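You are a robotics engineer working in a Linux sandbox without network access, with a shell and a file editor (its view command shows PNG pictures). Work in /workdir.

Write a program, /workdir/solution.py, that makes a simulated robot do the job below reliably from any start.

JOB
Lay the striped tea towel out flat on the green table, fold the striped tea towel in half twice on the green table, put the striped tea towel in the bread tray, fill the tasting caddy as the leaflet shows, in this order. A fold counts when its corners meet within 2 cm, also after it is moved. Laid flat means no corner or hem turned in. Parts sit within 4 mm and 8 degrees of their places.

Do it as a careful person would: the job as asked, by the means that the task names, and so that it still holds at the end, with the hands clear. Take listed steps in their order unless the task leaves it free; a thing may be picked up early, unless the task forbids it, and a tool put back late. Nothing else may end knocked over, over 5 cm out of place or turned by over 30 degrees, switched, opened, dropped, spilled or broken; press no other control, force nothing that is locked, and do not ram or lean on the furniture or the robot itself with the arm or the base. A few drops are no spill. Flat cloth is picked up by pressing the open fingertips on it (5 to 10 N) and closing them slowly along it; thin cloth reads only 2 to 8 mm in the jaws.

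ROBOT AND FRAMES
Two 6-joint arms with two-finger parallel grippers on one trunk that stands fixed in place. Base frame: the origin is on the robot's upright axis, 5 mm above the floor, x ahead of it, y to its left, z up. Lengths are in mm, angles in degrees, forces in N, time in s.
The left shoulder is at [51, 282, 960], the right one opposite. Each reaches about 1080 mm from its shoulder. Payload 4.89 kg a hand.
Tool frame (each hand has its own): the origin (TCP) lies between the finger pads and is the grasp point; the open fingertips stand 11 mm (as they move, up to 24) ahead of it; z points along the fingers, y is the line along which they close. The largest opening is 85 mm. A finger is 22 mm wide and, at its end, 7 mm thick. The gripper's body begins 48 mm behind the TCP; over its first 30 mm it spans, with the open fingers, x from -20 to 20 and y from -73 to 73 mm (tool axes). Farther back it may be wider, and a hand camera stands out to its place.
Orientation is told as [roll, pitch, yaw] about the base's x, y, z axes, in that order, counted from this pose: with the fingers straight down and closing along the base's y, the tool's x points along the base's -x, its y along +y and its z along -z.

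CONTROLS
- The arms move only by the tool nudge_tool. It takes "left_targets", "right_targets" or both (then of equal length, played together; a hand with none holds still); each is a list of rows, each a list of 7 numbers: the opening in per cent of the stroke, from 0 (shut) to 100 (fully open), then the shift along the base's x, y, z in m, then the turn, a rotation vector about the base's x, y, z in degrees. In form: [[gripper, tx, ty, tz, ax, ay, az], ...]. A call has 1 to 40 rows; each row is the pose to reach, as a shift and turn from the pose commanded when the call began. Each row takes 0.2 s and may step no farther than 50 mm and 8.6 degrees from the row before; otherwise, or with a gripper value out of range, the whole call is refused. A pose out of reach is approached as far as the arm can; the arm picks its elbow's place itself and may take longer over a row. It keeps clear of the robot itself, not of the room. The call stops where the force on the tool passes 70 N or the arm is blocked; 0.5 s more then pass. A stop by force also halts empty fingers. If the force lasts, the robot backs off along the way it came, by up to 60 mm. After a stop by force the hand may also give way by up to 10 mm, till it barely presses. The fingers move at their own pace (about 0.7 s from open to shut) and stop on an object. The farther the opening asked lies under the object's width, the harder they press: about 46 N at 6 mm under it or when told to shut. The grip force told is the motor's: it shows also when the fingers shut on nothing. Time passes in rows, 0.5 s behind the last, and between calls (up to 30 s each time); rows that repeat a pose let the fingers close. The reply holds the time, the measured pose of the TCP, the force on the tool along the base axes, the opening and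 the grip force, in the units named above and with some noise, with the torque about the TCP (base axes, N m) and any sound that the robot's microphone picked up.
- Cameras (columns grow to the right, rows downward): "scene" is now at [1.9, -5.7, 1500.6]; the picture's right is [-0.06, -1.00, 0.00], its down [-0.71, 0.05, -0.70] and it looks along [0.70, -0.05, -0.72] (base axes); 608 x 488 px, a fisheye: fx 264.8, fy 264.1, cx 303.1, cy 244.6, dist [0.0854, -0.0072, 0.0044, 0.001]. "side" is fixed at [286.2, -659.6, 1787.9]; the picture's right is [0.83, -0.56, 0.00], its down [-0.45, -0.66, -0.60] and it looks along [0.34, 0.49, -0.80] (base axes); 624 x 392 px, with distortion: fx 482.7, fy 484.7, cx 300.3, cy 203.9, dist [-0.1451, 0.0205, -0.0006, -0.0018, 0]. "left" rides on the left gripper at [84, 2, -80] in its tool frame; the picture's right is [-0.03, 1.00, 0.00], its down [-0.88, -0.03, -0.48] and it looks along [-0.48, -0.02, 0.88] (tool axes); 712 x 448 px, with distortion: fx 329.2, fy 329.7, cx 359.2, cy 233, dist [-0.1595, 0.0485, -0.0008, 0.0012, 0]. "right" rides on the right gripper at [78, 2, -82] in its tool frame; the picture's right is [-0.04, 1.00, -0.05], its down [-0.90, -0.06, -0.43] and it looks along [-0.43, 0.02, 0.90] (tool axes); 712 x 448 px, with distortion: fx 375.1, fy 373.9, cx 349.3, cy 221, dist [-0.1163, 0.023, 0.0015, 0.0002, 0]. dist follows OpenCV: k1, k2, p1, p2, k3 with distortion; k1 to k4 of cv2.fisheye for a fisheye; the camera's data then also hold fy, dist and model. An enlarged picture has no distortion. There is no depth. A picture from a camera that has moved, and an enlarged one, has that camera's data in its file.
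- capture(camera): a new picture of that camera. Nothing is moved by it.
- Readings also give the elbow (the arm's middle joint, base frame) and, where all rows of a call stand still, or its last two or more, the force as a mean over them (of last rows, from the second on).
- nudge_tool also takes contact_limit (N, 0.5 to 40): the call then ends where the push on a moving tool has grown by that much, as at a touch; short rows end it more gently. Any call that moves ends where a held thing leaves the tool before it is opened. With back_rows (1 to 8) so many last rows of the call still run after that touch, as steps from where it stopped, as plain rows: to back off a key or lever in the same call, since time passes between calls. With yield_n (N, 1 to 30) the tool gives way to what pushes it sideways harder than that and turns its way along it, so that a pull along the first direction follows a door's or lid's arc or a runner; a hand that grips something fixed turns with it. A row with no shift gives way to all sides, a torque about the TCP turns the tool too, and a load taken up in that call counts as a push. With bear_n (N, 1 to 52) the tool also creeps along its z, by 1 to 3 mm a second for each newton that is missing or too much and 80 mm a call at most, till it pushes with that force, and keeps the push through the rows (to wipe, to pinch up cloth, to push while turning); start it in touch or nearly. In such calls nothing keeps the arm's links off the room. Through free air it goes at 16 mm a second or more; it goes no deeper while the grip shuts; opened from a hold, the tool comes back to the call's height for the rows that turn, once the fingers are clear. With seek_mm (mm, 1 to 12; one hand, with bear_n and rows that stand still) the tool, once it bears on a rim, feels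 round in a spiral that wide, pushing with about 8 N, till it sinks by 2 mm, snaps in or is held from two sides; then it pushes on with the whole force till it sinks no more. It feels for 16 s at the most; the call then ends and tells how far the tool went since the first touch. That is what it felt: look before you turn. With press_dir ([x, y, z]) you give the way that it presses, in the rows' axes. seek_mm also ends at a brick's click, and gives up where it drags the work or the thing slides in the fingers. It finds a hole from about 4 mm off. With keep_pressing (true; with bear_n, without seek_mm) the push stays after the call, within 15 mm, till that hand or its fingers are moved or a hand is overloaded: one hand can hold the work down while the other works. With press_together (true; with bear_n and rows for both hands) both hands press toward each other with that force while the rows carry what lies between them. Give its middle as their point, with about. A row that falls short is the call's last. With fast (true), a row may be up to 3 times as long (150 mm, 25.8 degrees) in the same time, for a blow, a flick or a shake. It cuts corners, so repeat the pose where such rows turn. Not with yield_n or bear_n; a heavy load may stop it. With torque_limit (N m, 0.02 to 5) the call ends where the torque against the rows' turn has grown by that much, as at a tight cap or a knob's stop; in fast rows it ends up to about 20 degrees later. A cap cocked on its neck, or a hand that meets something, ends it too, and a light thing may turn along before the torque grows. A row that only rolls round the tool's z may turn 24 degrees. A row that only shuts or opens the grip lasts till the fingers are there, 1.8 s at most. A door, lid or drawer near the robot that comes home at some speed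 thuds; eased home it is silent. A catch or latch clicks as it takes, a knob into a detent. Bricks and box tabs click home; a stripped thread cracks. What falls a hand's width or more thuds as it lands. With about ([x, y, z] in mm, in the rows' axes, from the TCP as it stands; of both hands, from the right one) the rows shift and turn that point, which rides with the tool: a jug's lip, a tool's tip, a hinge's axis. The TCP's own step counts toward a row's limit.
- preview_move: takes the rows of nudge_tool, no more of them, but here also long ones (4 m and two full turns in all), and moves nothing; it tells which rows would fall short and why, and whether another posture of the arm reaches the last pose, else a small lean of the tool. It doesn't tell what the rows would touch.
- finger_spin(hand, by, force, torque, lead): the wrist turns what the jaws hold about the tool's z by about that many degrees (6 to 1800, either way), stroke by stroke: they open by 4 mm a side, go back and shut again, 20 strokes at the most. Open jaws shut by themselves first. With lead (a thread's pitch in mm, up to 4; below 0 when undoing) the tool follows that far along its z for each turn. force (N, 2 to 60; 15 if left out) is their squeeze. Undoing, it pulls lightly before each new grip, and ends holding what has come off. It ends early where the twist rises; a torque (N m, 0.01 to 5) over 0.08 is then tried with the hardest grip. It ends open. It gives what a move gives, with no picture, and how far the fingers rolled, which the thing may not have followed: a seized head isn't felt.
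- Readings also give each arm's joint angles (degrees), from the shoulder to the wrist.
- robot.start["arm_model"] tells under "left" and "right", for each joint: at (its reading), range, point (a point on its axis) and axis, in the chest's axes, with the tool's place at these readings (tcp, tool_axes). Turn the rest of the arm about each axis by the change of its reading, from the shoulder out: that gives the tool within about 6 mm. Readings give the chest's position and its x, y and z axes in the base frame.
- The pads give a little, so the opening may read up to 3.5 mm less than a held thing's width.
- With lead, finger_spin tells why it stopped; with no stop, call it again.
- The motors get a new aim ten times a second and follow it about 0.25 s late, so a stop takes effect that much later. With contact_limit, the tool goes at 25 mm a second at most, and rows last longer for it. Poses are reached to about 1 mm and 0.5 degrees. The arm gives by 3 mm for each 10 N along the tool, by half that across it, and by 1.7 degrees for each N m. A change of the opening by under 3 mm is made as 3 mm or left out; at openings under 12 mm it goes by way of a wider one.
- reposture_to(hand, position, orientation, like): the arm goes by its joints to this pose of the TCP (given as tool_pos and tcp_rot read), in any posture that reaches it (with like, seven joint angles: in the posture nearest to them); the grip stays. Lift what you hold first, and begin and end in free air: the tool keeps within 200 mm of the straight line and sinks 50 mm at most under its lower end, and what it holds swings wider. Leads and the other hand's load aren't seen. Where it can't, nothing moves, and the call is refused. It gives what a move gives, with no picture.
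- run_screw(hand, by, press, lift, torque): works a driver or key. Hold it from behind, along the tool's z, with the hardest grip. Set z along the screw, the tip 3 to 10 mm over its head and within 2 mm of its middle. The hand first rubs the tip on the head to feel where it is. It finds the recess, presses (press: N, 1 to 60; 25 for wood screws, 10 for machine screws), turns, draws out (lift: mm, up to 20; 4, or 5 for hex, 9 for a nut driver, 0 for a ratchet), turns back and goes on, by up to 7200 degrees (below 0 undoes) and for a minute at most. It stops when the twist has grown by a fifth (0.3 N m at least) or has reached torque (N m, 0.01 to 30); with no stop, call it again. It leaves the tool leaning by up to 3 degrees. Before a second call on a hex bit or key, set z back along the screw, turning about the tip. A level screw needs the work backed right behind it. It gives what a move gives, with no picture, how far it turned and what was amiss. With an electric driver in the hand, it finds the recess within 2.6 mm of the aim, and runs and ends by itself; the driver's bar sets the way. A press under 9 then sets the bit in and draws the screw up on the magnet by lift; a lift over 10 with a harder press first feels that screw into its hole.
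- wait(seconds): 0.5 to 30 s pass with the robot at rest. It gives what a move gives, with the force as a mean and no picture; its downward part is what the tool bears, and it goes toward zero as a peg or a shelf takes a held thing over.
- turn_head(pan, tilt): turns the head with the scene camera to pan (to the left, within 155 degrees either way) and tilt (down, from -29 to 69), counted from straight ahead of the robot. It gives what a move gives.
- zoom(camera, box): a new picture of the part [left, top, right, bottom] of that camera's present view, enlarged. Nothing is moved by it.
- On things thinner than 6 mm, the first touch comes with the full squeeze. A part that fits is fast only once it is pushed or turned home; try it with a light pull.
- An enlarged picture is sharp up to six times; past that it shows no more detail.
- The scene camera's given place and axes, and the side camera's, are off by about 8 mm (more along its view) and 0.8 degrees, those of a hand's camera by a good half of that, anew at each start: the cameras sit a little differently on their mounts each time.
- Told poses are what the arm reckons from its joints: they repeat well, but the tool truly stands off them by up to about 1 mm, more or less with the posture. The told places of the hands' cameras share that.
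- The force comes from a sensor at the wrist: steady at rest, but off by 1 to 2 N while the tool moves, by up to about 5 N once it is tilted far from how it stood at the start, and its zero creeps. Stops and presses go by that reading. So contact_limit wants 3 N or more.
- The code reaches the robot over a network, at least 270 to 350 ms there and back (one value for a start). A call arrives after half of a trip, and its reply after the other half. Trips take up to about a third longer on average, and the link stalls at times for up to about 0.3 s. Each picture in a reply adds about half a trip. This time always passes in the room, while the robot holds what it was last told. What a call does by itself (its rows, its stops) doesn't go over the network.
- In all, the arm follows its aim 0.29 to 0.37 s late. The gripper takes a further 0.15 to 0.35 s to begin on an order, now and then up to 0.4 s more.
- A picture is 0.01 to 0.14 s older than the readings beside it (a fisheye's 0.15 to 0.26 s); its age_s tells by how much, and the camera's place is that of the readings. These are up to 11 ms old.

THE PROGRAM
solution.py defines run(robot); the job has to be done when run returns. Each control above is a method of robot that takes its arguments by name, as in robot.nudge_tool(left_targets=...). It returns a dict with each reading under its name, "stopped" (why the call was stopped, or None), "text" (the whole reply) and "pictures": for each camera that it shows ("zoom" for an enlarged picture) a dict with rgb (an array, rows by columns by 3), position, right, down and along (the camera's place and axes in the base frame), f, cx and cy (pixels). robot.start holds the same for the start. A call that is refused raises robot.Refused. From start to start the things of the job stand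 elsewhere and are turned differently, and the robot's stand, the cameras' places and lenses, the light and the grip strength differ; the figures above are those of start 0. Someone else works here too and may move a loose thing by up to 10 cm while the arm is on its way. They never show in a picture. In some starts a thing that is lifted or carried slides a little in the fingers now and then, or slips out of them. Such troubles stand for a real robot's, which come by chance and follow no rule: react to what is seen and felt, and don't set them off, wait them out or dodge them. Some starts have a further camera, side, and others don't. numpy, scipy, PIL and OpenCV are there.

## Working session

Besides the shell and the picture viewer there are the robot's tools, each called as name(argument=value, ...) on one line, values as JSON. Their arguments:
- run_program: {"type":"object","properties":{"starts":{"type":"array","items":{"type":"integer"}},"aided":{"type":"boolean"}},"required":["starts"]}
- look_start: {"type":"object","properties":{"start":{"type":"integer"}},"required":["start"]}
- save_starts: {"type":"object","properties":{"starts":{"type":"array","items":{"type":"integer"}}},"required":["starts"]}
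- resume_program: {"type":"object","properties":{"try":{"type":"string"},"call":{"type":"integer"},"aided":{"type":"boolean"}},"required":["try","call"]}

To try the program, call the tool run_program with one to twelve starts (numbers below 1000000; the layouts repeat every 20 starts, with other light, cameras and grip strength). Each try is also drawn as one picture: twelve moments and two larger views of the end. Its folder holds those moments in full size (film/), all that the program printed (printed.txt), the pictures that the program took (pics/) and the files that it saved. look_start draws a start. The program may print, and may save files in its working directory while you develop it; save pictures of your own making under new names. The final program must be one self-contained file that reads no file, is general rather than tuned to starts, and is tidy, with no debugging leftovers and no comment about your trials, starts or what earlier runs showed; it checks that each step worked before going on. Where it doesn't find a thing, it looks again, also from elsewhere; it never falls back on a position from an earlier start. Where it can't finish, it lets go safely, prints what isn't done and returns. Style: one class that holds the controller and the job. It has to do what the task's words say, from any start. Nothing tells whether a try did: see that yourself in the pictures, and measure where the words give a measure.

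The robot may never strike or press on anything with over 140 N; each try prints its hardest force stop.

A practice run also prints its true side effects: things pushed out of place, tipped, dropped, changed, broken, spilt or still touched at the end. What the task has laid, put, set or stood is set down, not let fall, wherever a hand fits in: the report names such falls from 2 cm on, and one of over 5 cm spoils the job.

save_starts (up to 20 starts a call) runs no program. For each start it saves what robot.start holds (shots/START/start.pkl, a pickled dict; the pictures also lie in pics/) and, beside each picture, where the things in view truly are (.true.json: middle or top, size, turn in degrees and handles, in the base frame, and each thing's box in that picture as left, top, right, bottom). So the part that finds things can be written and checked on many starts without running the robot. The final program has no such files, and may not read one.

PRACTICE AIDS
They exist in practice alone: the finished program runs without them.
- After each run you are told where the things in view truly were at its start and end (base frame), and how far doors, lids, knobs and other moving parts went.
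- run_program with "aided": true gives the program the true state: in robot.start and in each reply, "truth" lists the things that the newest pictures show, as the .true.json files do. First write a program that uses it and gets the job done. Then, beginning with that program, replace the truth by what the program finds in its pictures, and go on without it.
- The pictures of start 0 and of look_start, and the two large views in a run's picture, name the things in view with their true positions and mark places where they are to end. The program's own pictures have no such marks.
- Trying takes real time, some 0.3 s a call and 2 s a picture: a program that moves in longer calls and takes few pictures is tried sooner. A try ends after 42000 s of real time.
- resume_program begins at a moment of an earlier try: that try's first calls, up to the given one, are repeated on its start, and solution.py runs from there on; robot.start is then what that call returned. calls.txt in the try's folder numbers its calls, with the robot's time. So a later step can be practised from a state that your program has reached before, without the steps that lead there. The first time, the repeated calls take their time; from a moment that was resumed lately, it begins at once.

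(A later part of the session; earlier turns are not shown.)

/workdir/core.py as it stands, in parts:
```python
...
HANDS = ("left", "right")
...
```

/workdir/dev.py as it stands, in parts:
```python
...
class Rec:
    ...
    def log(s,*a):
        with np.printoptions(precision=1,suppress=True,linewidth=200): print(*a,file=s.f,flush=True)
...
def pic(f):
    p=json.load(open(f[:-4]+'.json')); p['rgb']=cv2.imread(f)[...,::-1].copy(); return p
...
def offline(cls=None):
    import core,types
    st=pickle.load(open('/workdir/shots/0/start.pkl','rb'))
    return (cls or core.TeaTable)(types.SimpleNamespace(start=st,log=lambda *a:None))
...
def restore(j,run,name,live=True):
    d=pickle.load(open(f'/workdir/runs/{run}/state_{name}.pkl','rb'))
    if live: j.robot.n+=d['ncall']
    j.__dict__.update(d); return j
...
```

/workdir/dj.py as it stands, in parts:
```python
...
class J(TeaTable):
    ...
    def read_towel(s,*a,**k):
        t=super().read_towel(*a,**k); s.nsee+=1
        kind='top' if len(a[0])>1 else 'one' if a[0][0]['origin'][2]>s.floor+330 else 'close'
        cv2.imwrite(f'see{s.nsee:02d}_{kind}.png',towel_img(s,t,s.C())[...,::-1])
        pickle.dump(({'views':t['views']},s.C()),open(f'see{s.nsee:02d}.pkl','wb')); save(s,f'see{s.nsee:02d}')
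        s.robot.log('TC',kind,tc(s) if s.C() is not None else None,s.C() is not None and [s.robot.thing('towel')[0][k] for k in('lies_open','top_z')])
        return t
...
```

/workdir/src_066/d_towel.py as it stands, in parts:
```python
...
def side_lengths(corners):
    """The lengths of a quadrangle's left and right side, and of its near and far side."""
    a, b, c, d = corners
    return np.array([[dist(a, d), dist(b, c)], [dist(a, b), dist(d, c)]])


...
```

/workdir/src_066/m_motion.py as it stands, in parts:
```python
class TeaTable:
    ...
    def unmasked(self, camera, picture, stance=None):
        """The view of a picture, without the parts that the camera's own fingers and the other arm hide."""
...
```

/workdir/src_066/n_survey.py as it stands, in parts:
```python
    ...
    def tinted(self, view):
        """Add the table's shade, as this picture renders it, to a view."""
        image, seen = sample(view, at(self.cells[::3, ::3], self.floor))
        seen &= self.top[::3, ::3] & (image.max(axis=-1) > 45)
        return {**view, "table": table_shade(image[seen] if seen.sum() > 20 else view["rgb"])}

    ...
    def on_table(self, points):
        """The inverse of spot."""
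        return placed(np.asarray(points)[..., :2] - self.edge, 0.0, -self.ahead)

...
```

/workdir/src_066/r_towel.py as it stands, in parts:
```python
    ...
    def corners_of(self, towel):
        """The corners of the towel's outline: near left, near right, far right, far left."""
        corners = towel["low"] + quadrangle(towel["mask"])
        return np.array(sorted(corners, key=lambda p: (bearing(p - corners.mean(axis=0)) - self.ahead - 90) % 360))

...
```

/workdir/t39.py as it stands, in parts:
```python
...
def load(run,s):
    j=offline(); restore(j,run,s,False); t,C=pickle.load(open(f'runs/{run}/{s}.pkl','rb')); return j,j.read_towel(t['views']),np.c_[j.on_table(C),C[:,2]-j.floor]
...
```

```bash
cd /workdir && cat > t54.py <<'EOF'
from dj import *
from keys import keys
np.set_printoptions(precision=0,suppress=True,linewidth=200,formatter={'float':lambda x:'%3.0f'%x})
rows=[]
for run in sorted(glob.glob('runs/05[589]_start*'))+['runs/069_start99','runs/070_start99']:
    for l in open(run+'/log.txt'):
        if l.startswith('STATE see'): last=l.split()[1]
        if l.startswith('TC top'): op=float(l.split(']] [')[1].split(',')[0])
        if l.startswith('>> halve'):
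            j=offline(); restore(j,run[5:],last,False)
            t,C0=pickle.load(open(f'{run}/{last}.pkl','rb')); t=j.read_towel(t['views'])
            rows.append((op,round(t['mask'].sum()/(415**2/1.405),3)))
print(sorted((float(b),a) for a,b in rows))
j=offline(); restore(j,'069_start99','see01',False)
for n in (640,873,959,1153):
    t=j.read_towel([j.tinted(j.unmasked(h,pic(f'runs/066_start99/pics/{k}_{h}.png'))) for h,k in zip(HANDS,(n,n+1))])
    Q=j.corners_of(t); print(n,j.on_table(Q)[:,0],side_lengths(Q).ravel(),t['mask'].sum()/(415**2/1.405))
EOF
python3 t54.py
```

```text
[(0.93, 0.92), (0.935, 0.92), (0.937, 0.91), (0.94, 0.94), (0.945, 0.94), (0.948, 0.94), (0.948, 0.94), (0.95, 0.93), (0.952, 0.92), (0.96, 0.94), (0.964, 0.97), (0.969, 0.96), (0.973, 0.98), (0.974, 0.98), (0.975, 0.97), (0.975, 0.98), (0.976, 0.96), (0.978, 0.96), (0.98, 0.98), (0.981, 0.95), (0.983, 0.97), (0.984, 0.97), (0.986, 0.97), (0.986, 0.98), (0.987, 0.98), (0.988, 0.97), (0.99, 0.97), (0.991, 0.98), (0.994, 0.97), (0.998, 0.98), (0.998, 0.99), (1.003, 0.98), (1.01, 0.98), (1.01, 0.99)]
640 [ 16   8 422 417] [401 414 291 289] 0.9681019015822325
873 [ 18   4 417 411] [393 413 286 277] 0.9280464508636957
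959 [  2   6 418 420] [417 412 284 285] 0.9671963710262738
1153 [ 24  19 419 416] [392 400 286 284] 0.9232577442299318
```

```bash
cd /workdir && cp final_066.py solution.py && wc -l src/*.py solution.py && cat src/r_towel.py
```

```text
   156 src/a_head.py
    57 src/b_calib.py
   282 src/c_things.py
   117 src/d_towel.py
   198 src/m_motion.py
   237 src/n_survey.py
   243 src/p_parts.py
   207 src/q_cloth.py
   395 src/r_towel.py
   290 src/s_fold.py
     4 src/z_run.py
  2166 solution.py
  4352 total

    # ------------------------------------------------------------ making room

    def lane(self):
        """How far to the left the caddy ends, and the tray begins and ends."""
        left = self.on_table(self.cells)[..., 1]
        return left[self.under_caddy()].max(), left[self.covers(*self.tray)].min(), left[self.covers(*self.tray)].max()

    def plan_bed(self):
        """Choose the strip of table between tray and caddy on which the towel is to lie: its middle and depth."""
        caddy, tray, _ = self.lane()
        self.bed = max((tray + caddy) / 2, caddy + TOWEL_WIDTH / 2 + np.clip(tray - caddy - TOWEL_WIDTH - 30, 30, 90))
        depth, left = np.moveaxis(self.on_table(self.cells), -1, 0)
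        strip = (abs(left - self.bed) < TOWEL_WIDTH / 2 + 5) & (depth > 100)
        self.bed_depth = depth[strip & ((self.leaflet > 0) | ~self.top)].min()

    def shift_tray(self):
        """Where the bed is too narrow, draw the tray a little to the left by its rim; tell whether that was done."""
        caddy, tray, end = self.lane()
        shift = min(TOWEL_WIDTH + 80 - (tray - caddy), self.breadth / 2 + 5 - end, self.tray_leeway)
        if shift < 10:
            return False
        middle, angle, *sides = self.tray
        way, axes = heading(self.ahead + 90), attitude(self.ahead)
        rim = middle + way / np.max(2 * abs(placed(way, 0.0, -angle)) / sides)
        self.swing("left", self.fingertips(rim - 55 * way, 130, axes, 0.0), settle=1)
        if not self.things_moved([self.look("left")]):
            self.tray_leeway -= shift
            if self.move({"left": [self.fingertips(rim - 55 * way, height, axes, 0.0) for height in (45, 16)]}):
                self.move({"left": [self.fingertips(rim + (shift - back) * way, 16, axes, 0.0) for back in (24, 24, 34)]},
                          speed=50)
        return True

    def clear_bed(self, towel):
        """Set aside the parts that stand where the towel is to be spread; tell whether there were any."""
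        heap = np.zeros(self.top.shape)
        heap[self.cell_of(cloth_points(towel, 12))] = 45
        left = self.on_table(self.cells)[..., 1]
        usable = (shrink(self.top, 36 / CELL) & (left < self.bed)
                  & (np.linalg.norm(self.cells - self.arm["right"]["base"][:2], axis=-1) < 900))
        moved = False
        if self.stand_up(heap):
            return True
        for part in sorted(self.parts, key=lambda p: abs(self.on_table(p["place"])[1] - self.bed)):
            aside = abs(left - self.bed) - TOWEL_WIDTH / 2 - (95 if part["kind"] == "pot" else 70)
            room = self.room_map(np.maximum(self.relief(self.others(part)), heap))[0]
            merit = np.where(usable & (room > 34), np.minimum(room, 48) - 0.01 * room + np.minimum(aside, 15), -1e3)
            goal = np.unravel_index(merit.argmax(), merit.shape)
            now = aside[self.cell_of(part["place"])]
            if now < 0 and merit[goal] > -500 and aside[goal] > now + 14:
                moved = True
                if not self.carry_part(part, self.cells[goal], extra=heap):
                    break
        return moved

    def make_room(self):
        """Move aside what leaves the towel too little room, and look at the things again after that."""
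        for _ in range(6):
            self.plan_bed()
            if not (self.shift_tray() or self.clear_bed(self.read_towel(self.bed_views()))):
                return
            self.see_things()

    # ------------------------------------------------------------ seeing the towel

    def bed_views(self, depth=210.0):
        """Look down on the bed from both its sides."""
        middle = self.spot(depth, self.bed)
        self.travel({hand: (*self.vantage(hand, middle, self.ahead - SIDE[hand] * 90, 390, 0, 26)[:2], 14.0)
                     for hand in HANDS}, settle=2)
        return [self.look(hand) for hand in HANDS]

    def read_towel(self, views):
        """The towel as 1 mm maps of its cloth, its stripes and their parallax, and the tips of its outline."""
        low = self.spot(240, self.bed) - 330
        points = grid(low, low + 659.5)
        bare, covered = self.bare_cells(views, points, NAP)
        free = (self.top & ~grow(self.relief(self.parts) > 0, 1))[self.cell_of(points)]
        images, seen = zip(*(sample(view, at(points, self.floor + NAP)) for view in views))
        reds = [is_red(shades(image) - view["table"]) for image, view in zip(images, views)]
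        red = np.average(reds, axis=0, weights=np.array(seen) + 1e-3)
        pieces = blobs(grow(shrink(covered & ~bare & free, 3), 3), 3000)
        mask = max(pieces, key=lambda piece: red[piece].sum(), default=red < 0)
        mask = ndimage.binary_fill_holes(mask | stripe_hull(mask, red > 0.6, self.on_table(points)[..., 0]))
        red = (red * mask).astype(np.float32)
        return {"low": low, "mask": mask, "red": red, "parallax": (reds[0] ^ reds[-1]) & mask, "views": views,
                "tips": read_tips(mask, red, low) if pieces else []}

    def see_towel(self, depth=210.0):
        """Look at the towel with both hands, and make room again if things have been moved."""
        views = self.bed_views(depth)
        if self.things_moved(views):
            self.see_things()
            self.make_room()
            views = self.bed_views(depth)
        for elsewhere in (100.0, 320.0, None):
            towel = self.read_towel(views)
            if towel["red"].sum() > 1000:
                return towel
            if elsewhere is None:
                raise Trouble("the towel was not found")
            views = self.bed_views(elsewhere)

    def corners_of(self, towel):
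        """The corners of the towel's outline: near left, near right, far right, far left."""
        corners = towel["low"] + quadrangle(towel["mask"])
        return np.array(sorted(corners, key=lambda p: (bearing(p - corners.mean(axis=0)) - self.ahead - 90) % 360))

    def spread_corners(self, towel):
        """The spread towel's corners; those that droop over the table's edge are put where they would lie flat."""
        corners = self.corners_of(towel)
        lengths, widths = side_lengths(corners)
        if self.on_table(corners)[:, 0].min() < 2:
            length = max(*lengths, TOWEL_SHAPE * widths.mean())
            corners[:2] = [far + length * unit(near - far) for near, far in zip(corners, corners[[3, 2]])]
        return corners

    # ------------------------------------------------------------ laying the towel flat

    def abreast(self, hand, depth, height, span, lean=(0.0, 0.0)):
        """The hold of one of two hands that are side by side over the bed; they lean ahead and toward each other."""
        return np.array([*self.spot(depth, self.bed + SIDE[hand] * span / 2), height, self.ahead + self.facing[hand],
                         *placed([lean[0], -SIDE[hand] * lean[1]], 0.0, self.ahead)])

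    def draw(self, *stages, **options):
        """Lead the hands that hold the cloth through stages, as abreast takes them; tell whether they kept it."""
        hands = self.holders()
        if hands:
            self.lead({hand: [self.abreast(hand, *stage) for stage in stages] for hand in hands}, **options)
        return bool(hands) and self.holders() == hands

    def lift_abreast(self, keeper):
        """Lift the towel and bring the hands side by side; the one that kept its hold turns along with the cloth."""
        self.facing[keeper] = SIDE[keeper] * 100
        tracks = {hand: [raised(self.hold(hand), max(120 - self.hold(hand)[2], 0))] for hand in HANDS}
        middle, line = (tracks["left"][0] + tracks["right"][0])[:2] / 2, (tracks["left"][0] - tracks["right"][0])[:2]
        for share, hand in itertools.product(np.linspace(0.25, 1, 4), HANDS):
            span = min(np.linalg.norm(line), WIDEST) - 25
            hold = tracks[hand][0] + share * (self.abreast(hand, 70, HIGH, span, (0, 40)) - tracks[hand][0])
            hold[:2] = (middle + share * (self.spot(70, self.bed) - middle)
                        + SIDE[hand] * span / 2 * heading(bearing(line) + share * wrap(self.ahead + 90 - bearing(line))))
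            tracks[hand].append(hold)
        self.lead(tracks, speed=180, settle=2)

    def stretch(self):
        """Draw the hands apart until the cloth is taut, though not along a whole diagonal; tell their distance."""
        if len(self.holders()) < 2 or not self.draw((70, HIGH, WIDEST, (0, 40)), speed=15, contact_limit=3.5):
            return 0.0
        self.debug("taut", dist(*(self.hold(hand)[:2] for hand in HANDS)) - 8, [self.gap(hand) for hand in HANDS])
        return dist(*(self.hold(hand)[:2] for hand in HANDS)) - 8

    def pull_over_edge(self, span, depth, height):
        """Let the towel hang before the table and draw it on over the edge, which smooths it, up to a depth."""
        return (self.draw(*[(*stage, span, (0, 40)) for stage in ((70, HIGH), (-70, HIGH - 30), (-60, 150))], speed=160)
                and self.draw((30, 110, min(span, 370), (0, 35)), (depth - 30, 70, min(span, 330), (0, 30)),
                              (depth, height, min(span, 300), (0, 25)), speed=120))

    def trail(self, hand):
        """Let the towel hang from one hand and lower it away from the robot, so that its lowest corner trails."""
        hold, self.facing[hand] = self.hold(hand), -SIDE[hand] * 90
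        self.retire(OTHER[hand])
        self.lead({hand: [np.r_[self.spot(77, self.on_table(hold)[1]), raised(hold, 200)[2:]]]}, speed=150)
        return (self.draw((100, 520, 0), (20, 520, -70), speed=160, settle=4) and self.debug("hang") is None
                and self.draw((340, 170, 240, (0, 25)), speed=120))

    def lay_out(self, left, right):
        """Take the near hem by its faces, turn the towel over and draw it on over the table's edge.

        The edge scrapes open the corners that are turned under.
        """
        along, width = unit(left - right), dist(left, right)
        self.rub({hand: [corner - 65 * across(along) - SIDE[hand] * 45 * along,
                         self.spot(65 - OVERHANG + 2, self.bed + SIDE[hand] * (width / 2 - 45))]
                  for hand, corner in zip(HANDS, (left, right))})
        self.debug("over")
        span = max(width - 80, 190)
        up, down = ([(depth, height, span, (lean, 0)) for depth, height, lean in stages] for stages in (
            [(60, 70, 45), (130, 290, 25), (70, HIGH, 0)],
            [(-70, HIGH - 30, 0), (-50, 90, 0), (40, 45, -16), (290, 35, -35), (300, 8, -35)]))
        if not self.take_overhang({hand: self.bed + SIDE[hand] * span / 2 for hand in HANDS}):
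            self.let_go(HANDS)
        elif self.draw(*up, speed=130, settle=3) and self.debug("hang") is None and self.draw(*down, speed=130, settle=1):
            self.let_go(HANDS, 22.0)
        self.put_down()

    def haul_in(self, towel):
        """Draw the towel by its far end onto the table if it hangs over the edge; tell how it lies then."""
        depth, left = self.on_table(cloth_points(towel)).T
        far = np.percentile(depth, 99)
        shift = min(min(self.bed_depth - 6, TOWEL_LENGTH + 20) - far, 140)
        row = left[abs(depth - far + 70) < 10]
        if depth.min() > 3 or shift < 12 or len(row) < 20 * 170:
            return towel
        self.rub({hand: [self.spot(far - 70 + way, row.mean() + SIDE[hand] * 72) for way in (0, shift)] for hand in HANDS})
        return self.see_towel()

    def near_hem(self, towel):
        """The left and the right corner of a short hem that lies open toward the robot, or None."""
        depth = self.on_table(grid(towel["low"], towel["low"] + 659.5))[..., 0]
        end = towel["mask"] & (depth < depth[towel["mask"]].min(initial=999) + 150)
        if end.sum() < 20000:
            return None
        left, right = self.corners_of({**towel, "mask": blobs(end)[0]})[:2]
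        along, inward = unit(right - left), across(unit(right - left))
        outside, inside = (along_line(towel, "mask", left + way * inward, right + way * inward)[1].mean()
                           for way in (-14, 14))
        red = along_line(towel, "red", left + 30 * inward - 8 * along, right + 30 * inward + 8 * along)[1]
        stripes = ndimage.label(ndimage.uniform_filter1d(red, 5) > 0.3)[1]
        self.debug("hem?", dist(left, right), inward @ heading(self.ahead), outside, inside, stripes)
        is_open = (0.8 < dist(left, right) / TOWEL_WIDTH < 1.15 and inward @ heading(self.ahead) > 0.8
                   and outside < 0.08 and inside > 0.75 and 5 <= stripes <= 7)
        return (left, right) if is_open else None

    def tip_slide(self, hand, tip, overhang):
        """The slide that brings a tip over the table's edge, and where along that; None if the hand has no room."""
        spot = tip["point"] + (overhang + 19) * heading(tip["inward"])
        spin = np.clip(wrap(self.ahead - tip["inward"]), -50, 50)
        left = np.clip(self.on_table(spot)[1], self.bed - 110, self.bed + 110)
        goal = self.spot(-overhang, left) + (overhang + 19) * heading(tip["inward"] + spin)
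        other, room = self.balls(OTHER[hand], *self.aim[OTHER[hand]], 0.0), self.room_map(self.relief(self.parts))
        for lean in (0, 8, 16, 24, 32):
            start = np.array([*spot, 0, self.ahead - SIDE[hand] * 90 - spin, *lean * heading(self.outward(hand, spot))])
            poses = [self.waypoint(start + [0, 0, up, turned, 0, 0], 24.0) for up in (2, 130) for turned in (0, spin)]
            if (self.slack(hand, *poses[0][:2]) > 8 and self.clearance(room, self.balls(hand, *poses[0])) > 2
                    and (not self.holders() or min(ball_gap(self.balls(hand, *pose), other) for pose in poses) > 12)):
                return (start, goal, spin, 24.0), left
        return None

    def take_tip(self, choices):
        """Grip, at the table's edge, the first tip of some (hand, tip) that its hand can get at; tell that hand.

        The hand's camera is put on the side of the short hem, so that the wrist can follow that hem later.
        """
        for hand, tip in choices:
            plan = self.tip_slide(hand, tip, TIP_OVERHANGS[self.misses % len(TIP_OVERHANGS)])
            if plan:
                if not self.holders():
                    self.retire(OTHER[hand])
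                facing = np.copysign(90, wrap(tip["inward"] - tip["short"]))
                taken = self.slide(hand, *plan[0]) and self.take_overhang({hand: plan[1]}, facing)
                self.misses = 0 if taken else self.misses + 1
                return hand if taken else None
        return None

    def fetch_corner(self, hand, beside):
        """Let the free hand try for the clearest corner, by choice the one beside the held one.

        Tell whether there is a need for that: there is none where a whole hem lies open.
        """
        held = self.hold(OTHER[hand])[:2]

        def merit(tip):
            if not beside:
                return tip["likeness"] - self.on_table(tip["point"])[0] / 250
            return (tip["likeness"] + 0.2 * unit(held - tip["point"]) @ heading(tip["short"])
                    - min(abs(dist(held, tip["point"]) - 245), 90) / 600)

        for _ in TIP_OVERHANGS:
            over = self.vantage(hand, self.spot(110, self.bed + SIDE[hand] * 30), self.ahead, 390, 0, 10)
            self.travel({hand: (*over[:2], 24.0)}, settle=2)
            towel = self.read_towel([self.look(hand)])
            if self.near_hem(towel):
                return False
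            tips = [tip for tip in sorted(towel["tips"], key=merit, reverse=True)
                    if (held - tip["point"]) @ heading(self.ahead) > 100 and abs(wrap(tip["inward"] - self.ahead)) < 75]
            misses = self.misses
            if not self.holders() or self.take_tip([(hand, tip) for tip in tips]) or self.misses == misses:
                break
        return True

    def put_down(self):
        """Lower whatever cloth is held onto the bed and let it go."""
        holds = {hand: self.hold(hand) for hand in self.holders()}
        if any(hold[2] > 100 or self.on_table(hold)[0] < 0 for hold in holds.values()):
            for hand in set(HANDS) - set(holds):
                self.retire(hand)
            span = min(dist(*(self.hold(hand)[:2] for hand in HANDS)), 200) * (len(holds) - 1)
            self.draw((80, HIGH, span), (300, 20, span), speed=150)
        elif any(hold[2] > 25 for hold in holds.values()):
            self.lead({hand: [raised(hold, 15 - hold[2])] for hand, hold in holds.items()}, speed=100)
        if holds:
            self.let_go(holds)

    def unfurl(self, towel):
        """Work from any tip to the corners of a short hem, and lay the towel down with the other one in front.

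        Hung from one hand, the towel's lowest point is a corner. Spread between two hands, further
        corners hang free. The hand with the fewer layers in it keeps its hold.
        """
        tips = sorted(towel["tips"], key=lambda tip: abs(wrap(tip["inward"] - self.ahead)) / 150 - tip["likeness"])
        keeper = self.take_tip([(HANDS[int(self.on_table(tip["point"])[1] < self.bed)], tip) for tip in tips])
        drawn_on = False
        for _ in range(7):
            if not (keeper and self.has_cloth(keeper) and (drawn_on or self.trail(keeper))
                    and self.fetch_corner(OTHER[keeper], drawn_on) and (drawn_on or len(self.holders()) == 2)):
                break
            drawn_on = len(self.holders()) == 2
            if drawn_on:
                self.lift_abreast(keeper)
                span = self.stretch()
                wide = span > TOWEL_WIDTH + 15
                depth, height = (300, 60) if wide else (min(self.bed_depth - 35, TOWEL_LENGTH - 10), 15)
                if not span or not self.pull_over_edge(span, depth, height):
                    break
                if self.gap(OTHER[keeper]) < self.gap(keeper) + 0.6:
                    keeper = OTHER[keeper]
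                if wide:
                    self.lead({OTHER[keeper]: [self.abreast(OTHER[keeper], 320, 20, 160, (0, 25))]}, speed=100)
                self.let_go([OTHER[keeper]])
        self.put_down()

    def square(self, towel):
        """Centre the spread towel on the bed and tug it along its shorter diagonal until it is smooth and square."""
        for attempt in range(4):
            corners = self.spread_corners(towel)
            off, middle, length = skew(corners), corners.mean(axis=0), side_lengths(corners)[0].max()
            if attempt and abs(off) < 0.8 and self.on_table(corners)[:, 0].max() < self.bed_depth - 3:
                break
            goal = self.spot(min(length / 2 + 20, self.bed_depth - length / 2 - 12), self.bed)
            spin = wrap(self.ahead - bearing(corners[2:].mean(axis=0) - middle) + off / 2)
            ends = corners[[3, 1] if off < 0 else [0, 2]] - middle
            stretch = min((5 if attempt else 12) + 4 * abs(off), 32)
            self.rub({hand: [middle + end - 70 * unit(end),
                             *(placed(end + (way - 70) * unit(end), goal, spin) for way in (0, stretch / 2))]
                      for hand, end in zip(HANDS, ends)})
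            towel = self.see_towel()
        return towel

    def is_spread(self, towel, leeway):
        """Whether the towel lies lengthways, smooth and with all of its size."""
        lengths, widths = side_lengths(self.corners_of(towel))
        bump = cv2.blur(towel["parallax"].astype(np.float32), (15, 95)).max()
        self.debug("spread?", lengths, widths, skew(self.corners_of(towel)), bump, leeway)
        return (min(lengths) > (1 - 0.07 * leeway) * TOWEL_LENGTH and min(widths) > (1 - 0.08 * leeway) * TOWEL_WIDTH
                and abs(sum(lengths) / sum(widths) - TOWEL_SHAPE) < 0.075 * leeway and bump < 0.45 * leeway)

    def corner_fault(self, towel, corner, hem, side):
        """How far a corner is cut off by a flap or curled up, as 1 where that begins to matter."""
        strip = grid((-30, 5), (30, 45)) @ [hem, side] + corner
        free = (self.top & ~grow(self.relief(self.parts) > 0, 1))[self.cell_of(strip)]
        reach = np.array([np.cumprod((free & ~bare)[:, ::-1], axis=1).sum(axis=1) * covered.all(axis=1)
                          for bare, covered in (self.bare_cells([view], strip, NAP) for view in towel["views"])])
        parallax = np.percentile(np.ptp(reach, axis=0) * (reach.min(axis=0) > 5), 85)
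        missing = np.linalg.norm(cloth_points(towel) - corner, axis=1).min()
        angle = min((tip["angle"] for tip in towel["tips"] if dist(tip["point"], corner) < 40), default=180)
        self.debug("corner", missing, angle, parallax)
        return max((missing + 0.4 * (angle - 95)) / 20, parallax / 16.5)

    def open_corners(self, towel, corners):
        """Stroke those of some (corner, hem, side) outward that do not lie flat; tell how the towel lies then."""
        faulty = [corner for corner in corners if self.corner_fault(towel, *corner) > 1]
        for corner in faulty:
            self.sweep(*corner)
        return self.see_towel() if faulty else towel

    def lay_flat(self, folded):
        """Spread the towel on the bed and tell how it lies. Curled corners lie flattest with the curl downward."""
        turns, vain = 0, 2 * folded
        for _ in range(20):
            towel = self.draw_clear(self.haul_in(self.see_towel()))
            if self.is_spread(towel, 1.6):
                squared = self.square(towel)
                towel = self.open_corners(squared, with_hems(self.corners_of(squared)))
                if towel is not squared:
                    towel = self.square(towel)
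                leeway, vain = 1 + 0.1 * max(turns - 2, 0), 0
                faults = [self.corner_fault(towel, *corner) for corner in with_hems(self.corners_of(towel))]
                if self.is_spread(towel, leeway) and max(faults) < leeway:
                    return towel
                turns += 1
            elif self.near_hem(towel):
                left, right = self.near_hem(towel)
                corners = np.array([left, right, right + across(right - left), left + across(right - left)])
                towel = self.open_corners(towel, with_hems(corners)[:2])
            hem = self.near_hem(towel)
            if hem and vain < 2:
                self.lay_out(*hem)
                vain += 1
            else:
                self.unfurl(towel)
                vain = 0
        raise Trouble("the towel does not lie flat")

    def debug(self, *a):
        pass

    def draw_clear(self, towel):
        """Slide the spread towel to the bed's middle if it touches the caddy or a part; tell how it lies then."""
        points = cloth_points(towel)
        things = grow((self.relief(self.parts, tray=False) > 0) & (self.leaflet == 0), 3)
        if not things[self.cell_of(points)].any() or not self.near_hem(towel):
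            return towel
        depth, left = self.on_table(points.mean(axis=0))
        self.slide_towel(self.spot(depth, left + 70), self.ahead, self.spot(depth, max(self.bed, left + 20) + 70), 0)
        return self.see_towel()
```

```bash
cd /workdir && cat src/s_fold.py src/z_run.py
```

```text
    # ------------------------------------------------------------ folding

    def halve(self, towel):
        """Lift the towel by its middle line, so that the halves hang together, and draw them onto the table."""
        corners = self.spread_corners(towel)
        crease = unit(corners[0] + corners[3] - corners[1] - corners[2])
        holds = self.plan_pinch([(hem_point(towel, corners.mean(axis=0), way) - 22 * way, bearing(-way))
                                 for way in (crease, -crease)], strict=3)
        if not holds:
            return
        self.hover(holds)
        if self.bare_cells([self.look("left")], cloth_points(towel, 8)[None, ::20], NAP)[0].mean() > 0.05:
            return
        lacking = holds
        for attempt in range(3):
            self.pinch(lacking, PINCH + 5 * attempt)
            self.debug("pinched", [self.gap(hand) for hand in HANDS])
            lacking = {hand: holds[hand] for hand in holds if not self.has_cloth(hand) or self.gap(hand) < 0.9}
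            if not lacking:
                break
        left, right = holds["left"][:2], holds["right"][:2]
        middle, spin = (left + right) / 2, wrap(self.ahead + 90 - bearing(left - right))
        hang, before, back = dist(corners[0], corners[3]) / 2, self.spot(-45, self.bed), -heading(self.ahead)
        up = [(middle + share * (before - middle), hang + 50, share * spin, 0 * back) for share in np.linspace(0, 1, 5)]
        down = [(self.spot(depth, self.bed), height, spin, lean * back)
                for depth, height, lean in ((40, 45, 16), (hang, 22, 40), (hang + 30, 4, 40))]
        if (len(self.holders()) == 2 and self.carry_line(holds, up[0], speed=80, settle=1) and self.debug("up") is None
                and self.carry_line(holds, *up[1:], (before, 70, spin, 0 * back), speed=110, settle=2)
                and self.carry_line(holds, *down, speed=90, settle=1)):
            self.let_go(HANDS, 22.0)
        self.put_down()

    def quarter_turn(self, towel, spin):
        """Turn the folded towel, which lies crossways, where it has the most room; tell how it lies then."""
        room = self.room_map(self.relief(self.parts))[0]
        goal = max((self.spot(160, self.bed + aside) for aside in sorted(range(-40, 41, 5), key=abs)),
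                   key=lambda place: min(room[self.cell_of(place)], 200))
        for _ in range(3):
            corners = self.corners_of(towel)
            depth, width = side_lengths(corners).mean(axis=1)
            if depth > width:
                break
            angle = bearing(corners[0] + corners[3] - corners[1] - corners[2]) - 90
            spots = np.outer([1, -1], [np.copysign(depth / 2 - 28, spin), 76])
            strokes = [placed(spots, corners.mean(axis=0), angle),
                       *(placed(spots, goal, turned) for turned in np.linspace(angle, self.ahead + spin, 6))]
            self.rub(dict(zip(HANDS, np.swapaxes(strokes, 0, 1))), self.ahead + spin - angle)
            towel = self.see_towel(130.0)
        return towel

    def take_end(self, towel, grips, overhang):
        """Slide the near end of the folded towel over the table's edge and grip all its layers.

        Each hand grips at a share of that end, counted from the left. Tell where the near and the far
        corners then lie on the table, the left ones first.
        """
        lengths = side_lengths(self.corners_of(towel))[0]
        for attempt in range(7):
            corners = self.on_table(self.corners_of(towel))
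            fars = corners[[3, 2]]
            nears = np.array([far + length * unit(near - far) for near, far, length in zip(corners, fars, lengths)])
            near, far = nears.mean(axis=0), fars.mean(axis=0)
            self.debug("ends", nears.ravel(), fars.ravel())
            if max(abs(near[0] + overhang), abs(bearing(far - near))) > 3 + attempt:
                self.slide_towel(self.spot(*(near + far) / 2), self.ahead + bearing(far - near),
                                 self.spot(lengths.mean() / 2 - overhang, self.bed), -bearing(far - near))
            elif self.take_overhang({hand: np.interp(share, [0, 1], nears[:, 1]) for hand, share in grips.items()}):
                self.debug("pinched", [self.gap(hand) for hand in grips])
                return nears, fars
            else:
                self.let_go(grips)
            towel = self.see_towel(130.0)
        raise Trouble("the folded towel could not be gripped")

    def hem_shift(self, view, left, right):
        """How far beyond its former corners a view shows the left part of the far hem."""
        along = unit(right - left)
        bare = self.bare_cells([view], left + grid((-15, 10), (30, 60)) @ [across(along), along], NAP)[0]
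        return max(np.median(np.argmax(bare, axis=1)) - 15, 0)

    def turn_over(self, towel):
        """Take the near end of the once folded towel and lay it, in a slack arc, on the far end."""
        tracks, ends, ahead = {}, {}, heading(self.ahead)
        nears, fars = self.take_end(towel, {"left": 0.12, "right": 0.88}, OVERHANG)
        aside = (fars - nears)[:, 1] @ [0.7, 0.3] + 5
        for hand, near, far in zip(HANDS, nears[:, 0], fars[:, 0]):
            start = self.hold(hand)
            depth, left = self.on_table(start)
            ends[hand] = np.r_[self.spot(far - (depth - near), left + aside), 9, start[3], -EDGE_LEAN * ahead]
            tracks[hand] = [raised(start + share * (ends[hand] - start), rise * (far - near))
                            for share, rise in ((0.15, 0.17), (0.5, 0.35), (0.85, 0.17))]
        self.lead(tracks, speed=70, settle=1)
        slid = self.hem_shift(self.look("left"), *(self.spot(*far) for far in fars))
        self.debug("aloft", slid)
        self.lead({hand: [end + [*slid * ahead, 0, 0, 0, 0]] for hand, end in ends.items()}, speed=70, settle=1)
        self.debug("down", [self.gap(hand) for hand in HANDS])
        self.let_go(HANDS, 22.0)

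    def misfit(self, towel, depth, width):
        """By how much the folded towel's outline is off the size that it has where its edges meet."""
        excess = np.sort(cv2.minAreaRect(outline(towel["mask"]))[1]) - [depth, width]
        self.debug("folded", excess, depth, width)
        return abs(excess).max()

    def fold_twice(self, towel, tolerance):
        """Halve the towel's length, then its width; tell how it lies then, or None if its edges do not meet."""
        length, width = side_lengths(self.spread_corners(towel)).mean(axis=1)
        for _ in range(3):
            self.halve(towel)
            towel = self.draw_clear(self.see_towel(130.0))
            if not self.is_spread(towel, 1.2):
                break
        if self.misfit(towel, length / 2, width) > tolerance:
            return None
        self.turn_over(self.quarter_turn(towel, -90))
        towel = self.see_towel(130.0)
        return None if self.misfit(towel, width / 2, length / 2) > tolerance else towel

    # ------------------------------------------------------------ into the tray

    def follow_tray(self, view):
        """Find the tray again by its rim, whatever lies in it; tell whether it has moved."""
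        signs = np.ones(self.top.shape, np.float32)
        for height in (TRAY_FLOOR, TRAY_HEIGHT):
            image, seen = sample(view, at(self.cells, self.floor + height))
            tint = shades(image) - view["table"]
            signs = np.minimum(signs, seen * (is_wood(tint).astype(np.float32) - is_table(tint)))
        middle, angle, *sides = self.tray
        near, fits = np.linalg.norm(self.cells - middle, axis=-1) < 120, []
        for spin in range(-30, 31, 2):
            shape = np.all(2 * abs(placed(grid((-200, -200), (201, 201), CELL), 0.0, -angle - spin)) < sides, axis=-1)
            match = near * cv2.filter2D(signs, -1, 2.0 * shape - grow(shape, 5) - shrink(shape, 5))
            fits.append((match.max(), spin, self.cells[np.unravel_index(match.argmax(), match.shape)]))
        clarity, spin, place = max(fits)
        self.debug("rim", clarity, spin, place - middle)
        moved = clarity > 1200 and max(dist(place, middle), 2 * abs(spin)) > 10
        if moved:
            self.tray = (place, angle + spin, *sides)
        return moved

    def put_in_tray(self, towel):
        """Let the folded towel hang beyond the tray and draw it in over the far rim; tell whether it lies inside."""
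        nears, fars = self.take_end(self.quarter_turn(towel, 90), {"left": PACKET_GRIP}, OVERHANG + 4)
        self.debug("taken")
        holds, length, way = {"left": self.hold("left")}, (fars - nears)[:, 0].mean(), heading(self.ahead)
        hang, aside, spin = length - OVERHANG, (0.5 - PACKET_GRIP) * dist(*nears), 0.0
        for _ in range(3):
            start = self.hold("left")[:2]
            self.carry_line(holds, (start + 60 * way, 100, spin, EDGE_LEAN * way),
                            (start + 100 * way, hang + 60, spin, 25 * way), speed=80, settle=1)
            for _ in range(3):
                middle, angle, room, _ = self.tray
                spin = wrap(angle - self.ahead, 180)
                way = heading(self.ahead + spin)
                rim = middle + (room / 2 - 5) * way + aside * across(way)
                end = min(room - 50, (room + length) / 2 - 19)
                self.carry_line(holds, (rim + 45 * way, hang + 60, spin, 25 * way), speed=100, settle=2)
                self.travel({"right": self.vantage("right", middle, self.ahead + 90, 400, -15, 46)}, settle=1)
                if not self.follow_tray(self.look("right")):
                    break
            inward = [(rim - inside * way, height, spin, EDGE_LEAN * way)
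                      for inside, height in ((0.25 * hang, 0.8 * hang), (0.7 * hang, 85), (end - 15, 55), (end, 22))]
            kept = (self.has_cloth("left")
                    and self.carry_line(holds, (rim + 45 * way, hang + 4, spin, 25 * way), speed=100, settle=1)
                    and self.carry_line(holds, *inward, speed=70, settle=1))
            if not kept or not self.follow_tray(self.look("right")):
                break
        self.let_go(["left"], 18.0)
        return self.lies_in_tray(length)

    def cloth_by_tray(self):
        """Look down on the tray; tell the map's cells under the largest piece of cloth in or around it."""
        middle = self.tray[0]
        self.swing("left", self.vantage("left", middle, self.outward("left", middle), 400, 12, 12), settle=1)
        view = self.look("left")
        self.follow_tray(view)
        image, seen = sample(view, at(self.cells, self.floor + TRAY_FLOOR + NAP))
        tint = shades(image) - view["table"]
        near = self.top & ~grow(self.leaflet > 0, 8) & (np.linalg.norm(self.cells - middle, axis=-1) < 330)
        white = seen & near & ~is_wood(tint) & ~is_table(tint)
        return next(iter(blobs(shrink(grow(shrink(white, 2), 7), 5), 300)), np.zeros_like(white))

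    def lies_in_tray(self, length):
        """Whether an oblong of cloth of this length shows inside the tray's rim."""
        cloth = self.cloth_by_tray()
        if not cloth.any():
            return False
        seen = CELL * max(cv2.minAreaRect(outline(cloth))[1])
        inside = shrink(self.covers(*self.tray), 2)[cloth].mean()
        self.debug("tray", seen - length, inside)
        return abs(seen - length) < 30 and CELL ** 2 * cloth.sum() > 0.5 * length ** 2 and inside > 0.97

    def fetch_back(self):
        """Pinch up the towel if it lies in or around the tray, and lay it on the bed."""
        for attempt in range(3):
            depth = ndimage.distance_transform_edt(self.cloth_by_tray())
            places = self.cells[depth > 3][np.argsort(-depth[depth > 3])]
            plans = (self.plan_pinch([(place, self.ahead + 60 * attempt)], ["left"]) for place in places[::40][:15])
            holds = next(filter(None, plans), None)
            if not holds:
                return
            self.hover(holds)
            if self.pinch(holds, PINCH + 10):
                self.facing["left"] = holds["left"][3] - self.ahead
                self.lead({"left": [raised(holds["left"], 350)]}, speed=120)
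                self.put_down()
                return
            self.let_go(holds)

    # ------------------------------------------------------------ the caddy

    def see_caddy(self):
        """Look down on the caddy, note where it and the parts stand, and tell the view."""
        for yaw, height in ((0, 310), (40, 340), (-40, 360), (70, 380)):
            middle = self.caddy[:2]
            self.swing("right", self.vantage("right", middle, self.outward("right", middle) + yaw, height, 10), settle=2)
            view = self.look("right")
            fit, clarity = fit_caddy(view, self.floor, self.caddy)
            self.debug("caddy", fit - self.caddy, clarity)
            if clarity < CADDY_CLARITY or dist(fit[:2], middle) > 3:
                fit = next(iter(self.caddies([view], middle - 230, middle + 230)), None)
            if fit is not None:
                self.caddy = fit
                self.note_parts([view], middle - 260, middle + 260)
                for part in self.parts:
                    if part["foot"]:
                        self.centre(part, view)
                return view
        raise Trouble("the caddy was not found")

    def fill_caddy(self):
        """Stand the pots in the row away from the labels, then each jar by the label of its colour."""
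        view = self.see_caddy()
        (*_, facing, _), kinds = read_labels(view, self.floor, self.caddy)
        for _ in range(18):
            sockets = placed(SOCKETS * self.caddy[3], self.caddy[:2], facing + wrap(self.caddy[2] - facing, 180))
            loose, empty = self.parts, []
            for kind, socket in zip(kinds, sockets):
                others = [p for p in loose if p["kind"] != kind or p["fallen"] or dist(p["place"], socket) > 3.5]
                if len(others) == len(loose):
                    empty.append((kind, socket))
                loose = others
            self.debug("fill", kinds, [min(dist(p["place"], s) for s in sockets) for p in self.parts])
            if not empty:
                return
            kind, socket = empty[0]
            part = min((p for p in loose if p["kind"] == kind), key=lambda p: dist(p["place"], socket), default=None)
            if self.stand_up() or part is None or not self.carry_part(part, socket, SOCKET_FLOOR * self.scale):
                self.see_things()
            self.see_caddy()
        raise Trouble("not all the parts sit in the caddy")

    # ------------------------------------------------------------ the job

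    def stow_towel(self):
        """Lay the towel flat, fold it twice and put it in the tray, beginning again where a step fails."""
        for attempt, tolerance in enumerate((12, 13, 16, 30)):
            if self.done == 2:
                self.fetch_back()
            self.done = 0
            towel = self.lay_flat(folded=attempt > 0)
            self.done = 1
            towel = self.fold_twice(towel, tolerance)
            if towel:
                self.done = 2
                if self.put_in_tray(towel):
                    self.done = 3
                    return
        raise Trouble("the towel does not come to lie as it should")

    def withdraw(self):
        """Set down what is held and take both hands clear."""
        self.put_down()
        for hand in HANDS:
            if self.holds_part(hand):
                self.lower_part(hand)
        self.travel({hand: self.rest(hand) for hand in HANDS})

    def work(self):
        """Do the whole job, or say what is left of it."""
        try:
            self.survey()
            self.make_room()
            self.stow_towel()
            self.fill_caddy()
        except Exception as trouble:
            print(f"Stopped, since {trouble}. Not done: {'; '.join(STEPS[self.done:])}.")
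        finally:
            self.withdraw()


def run(robot):
    TeaTable(robot).work()
```

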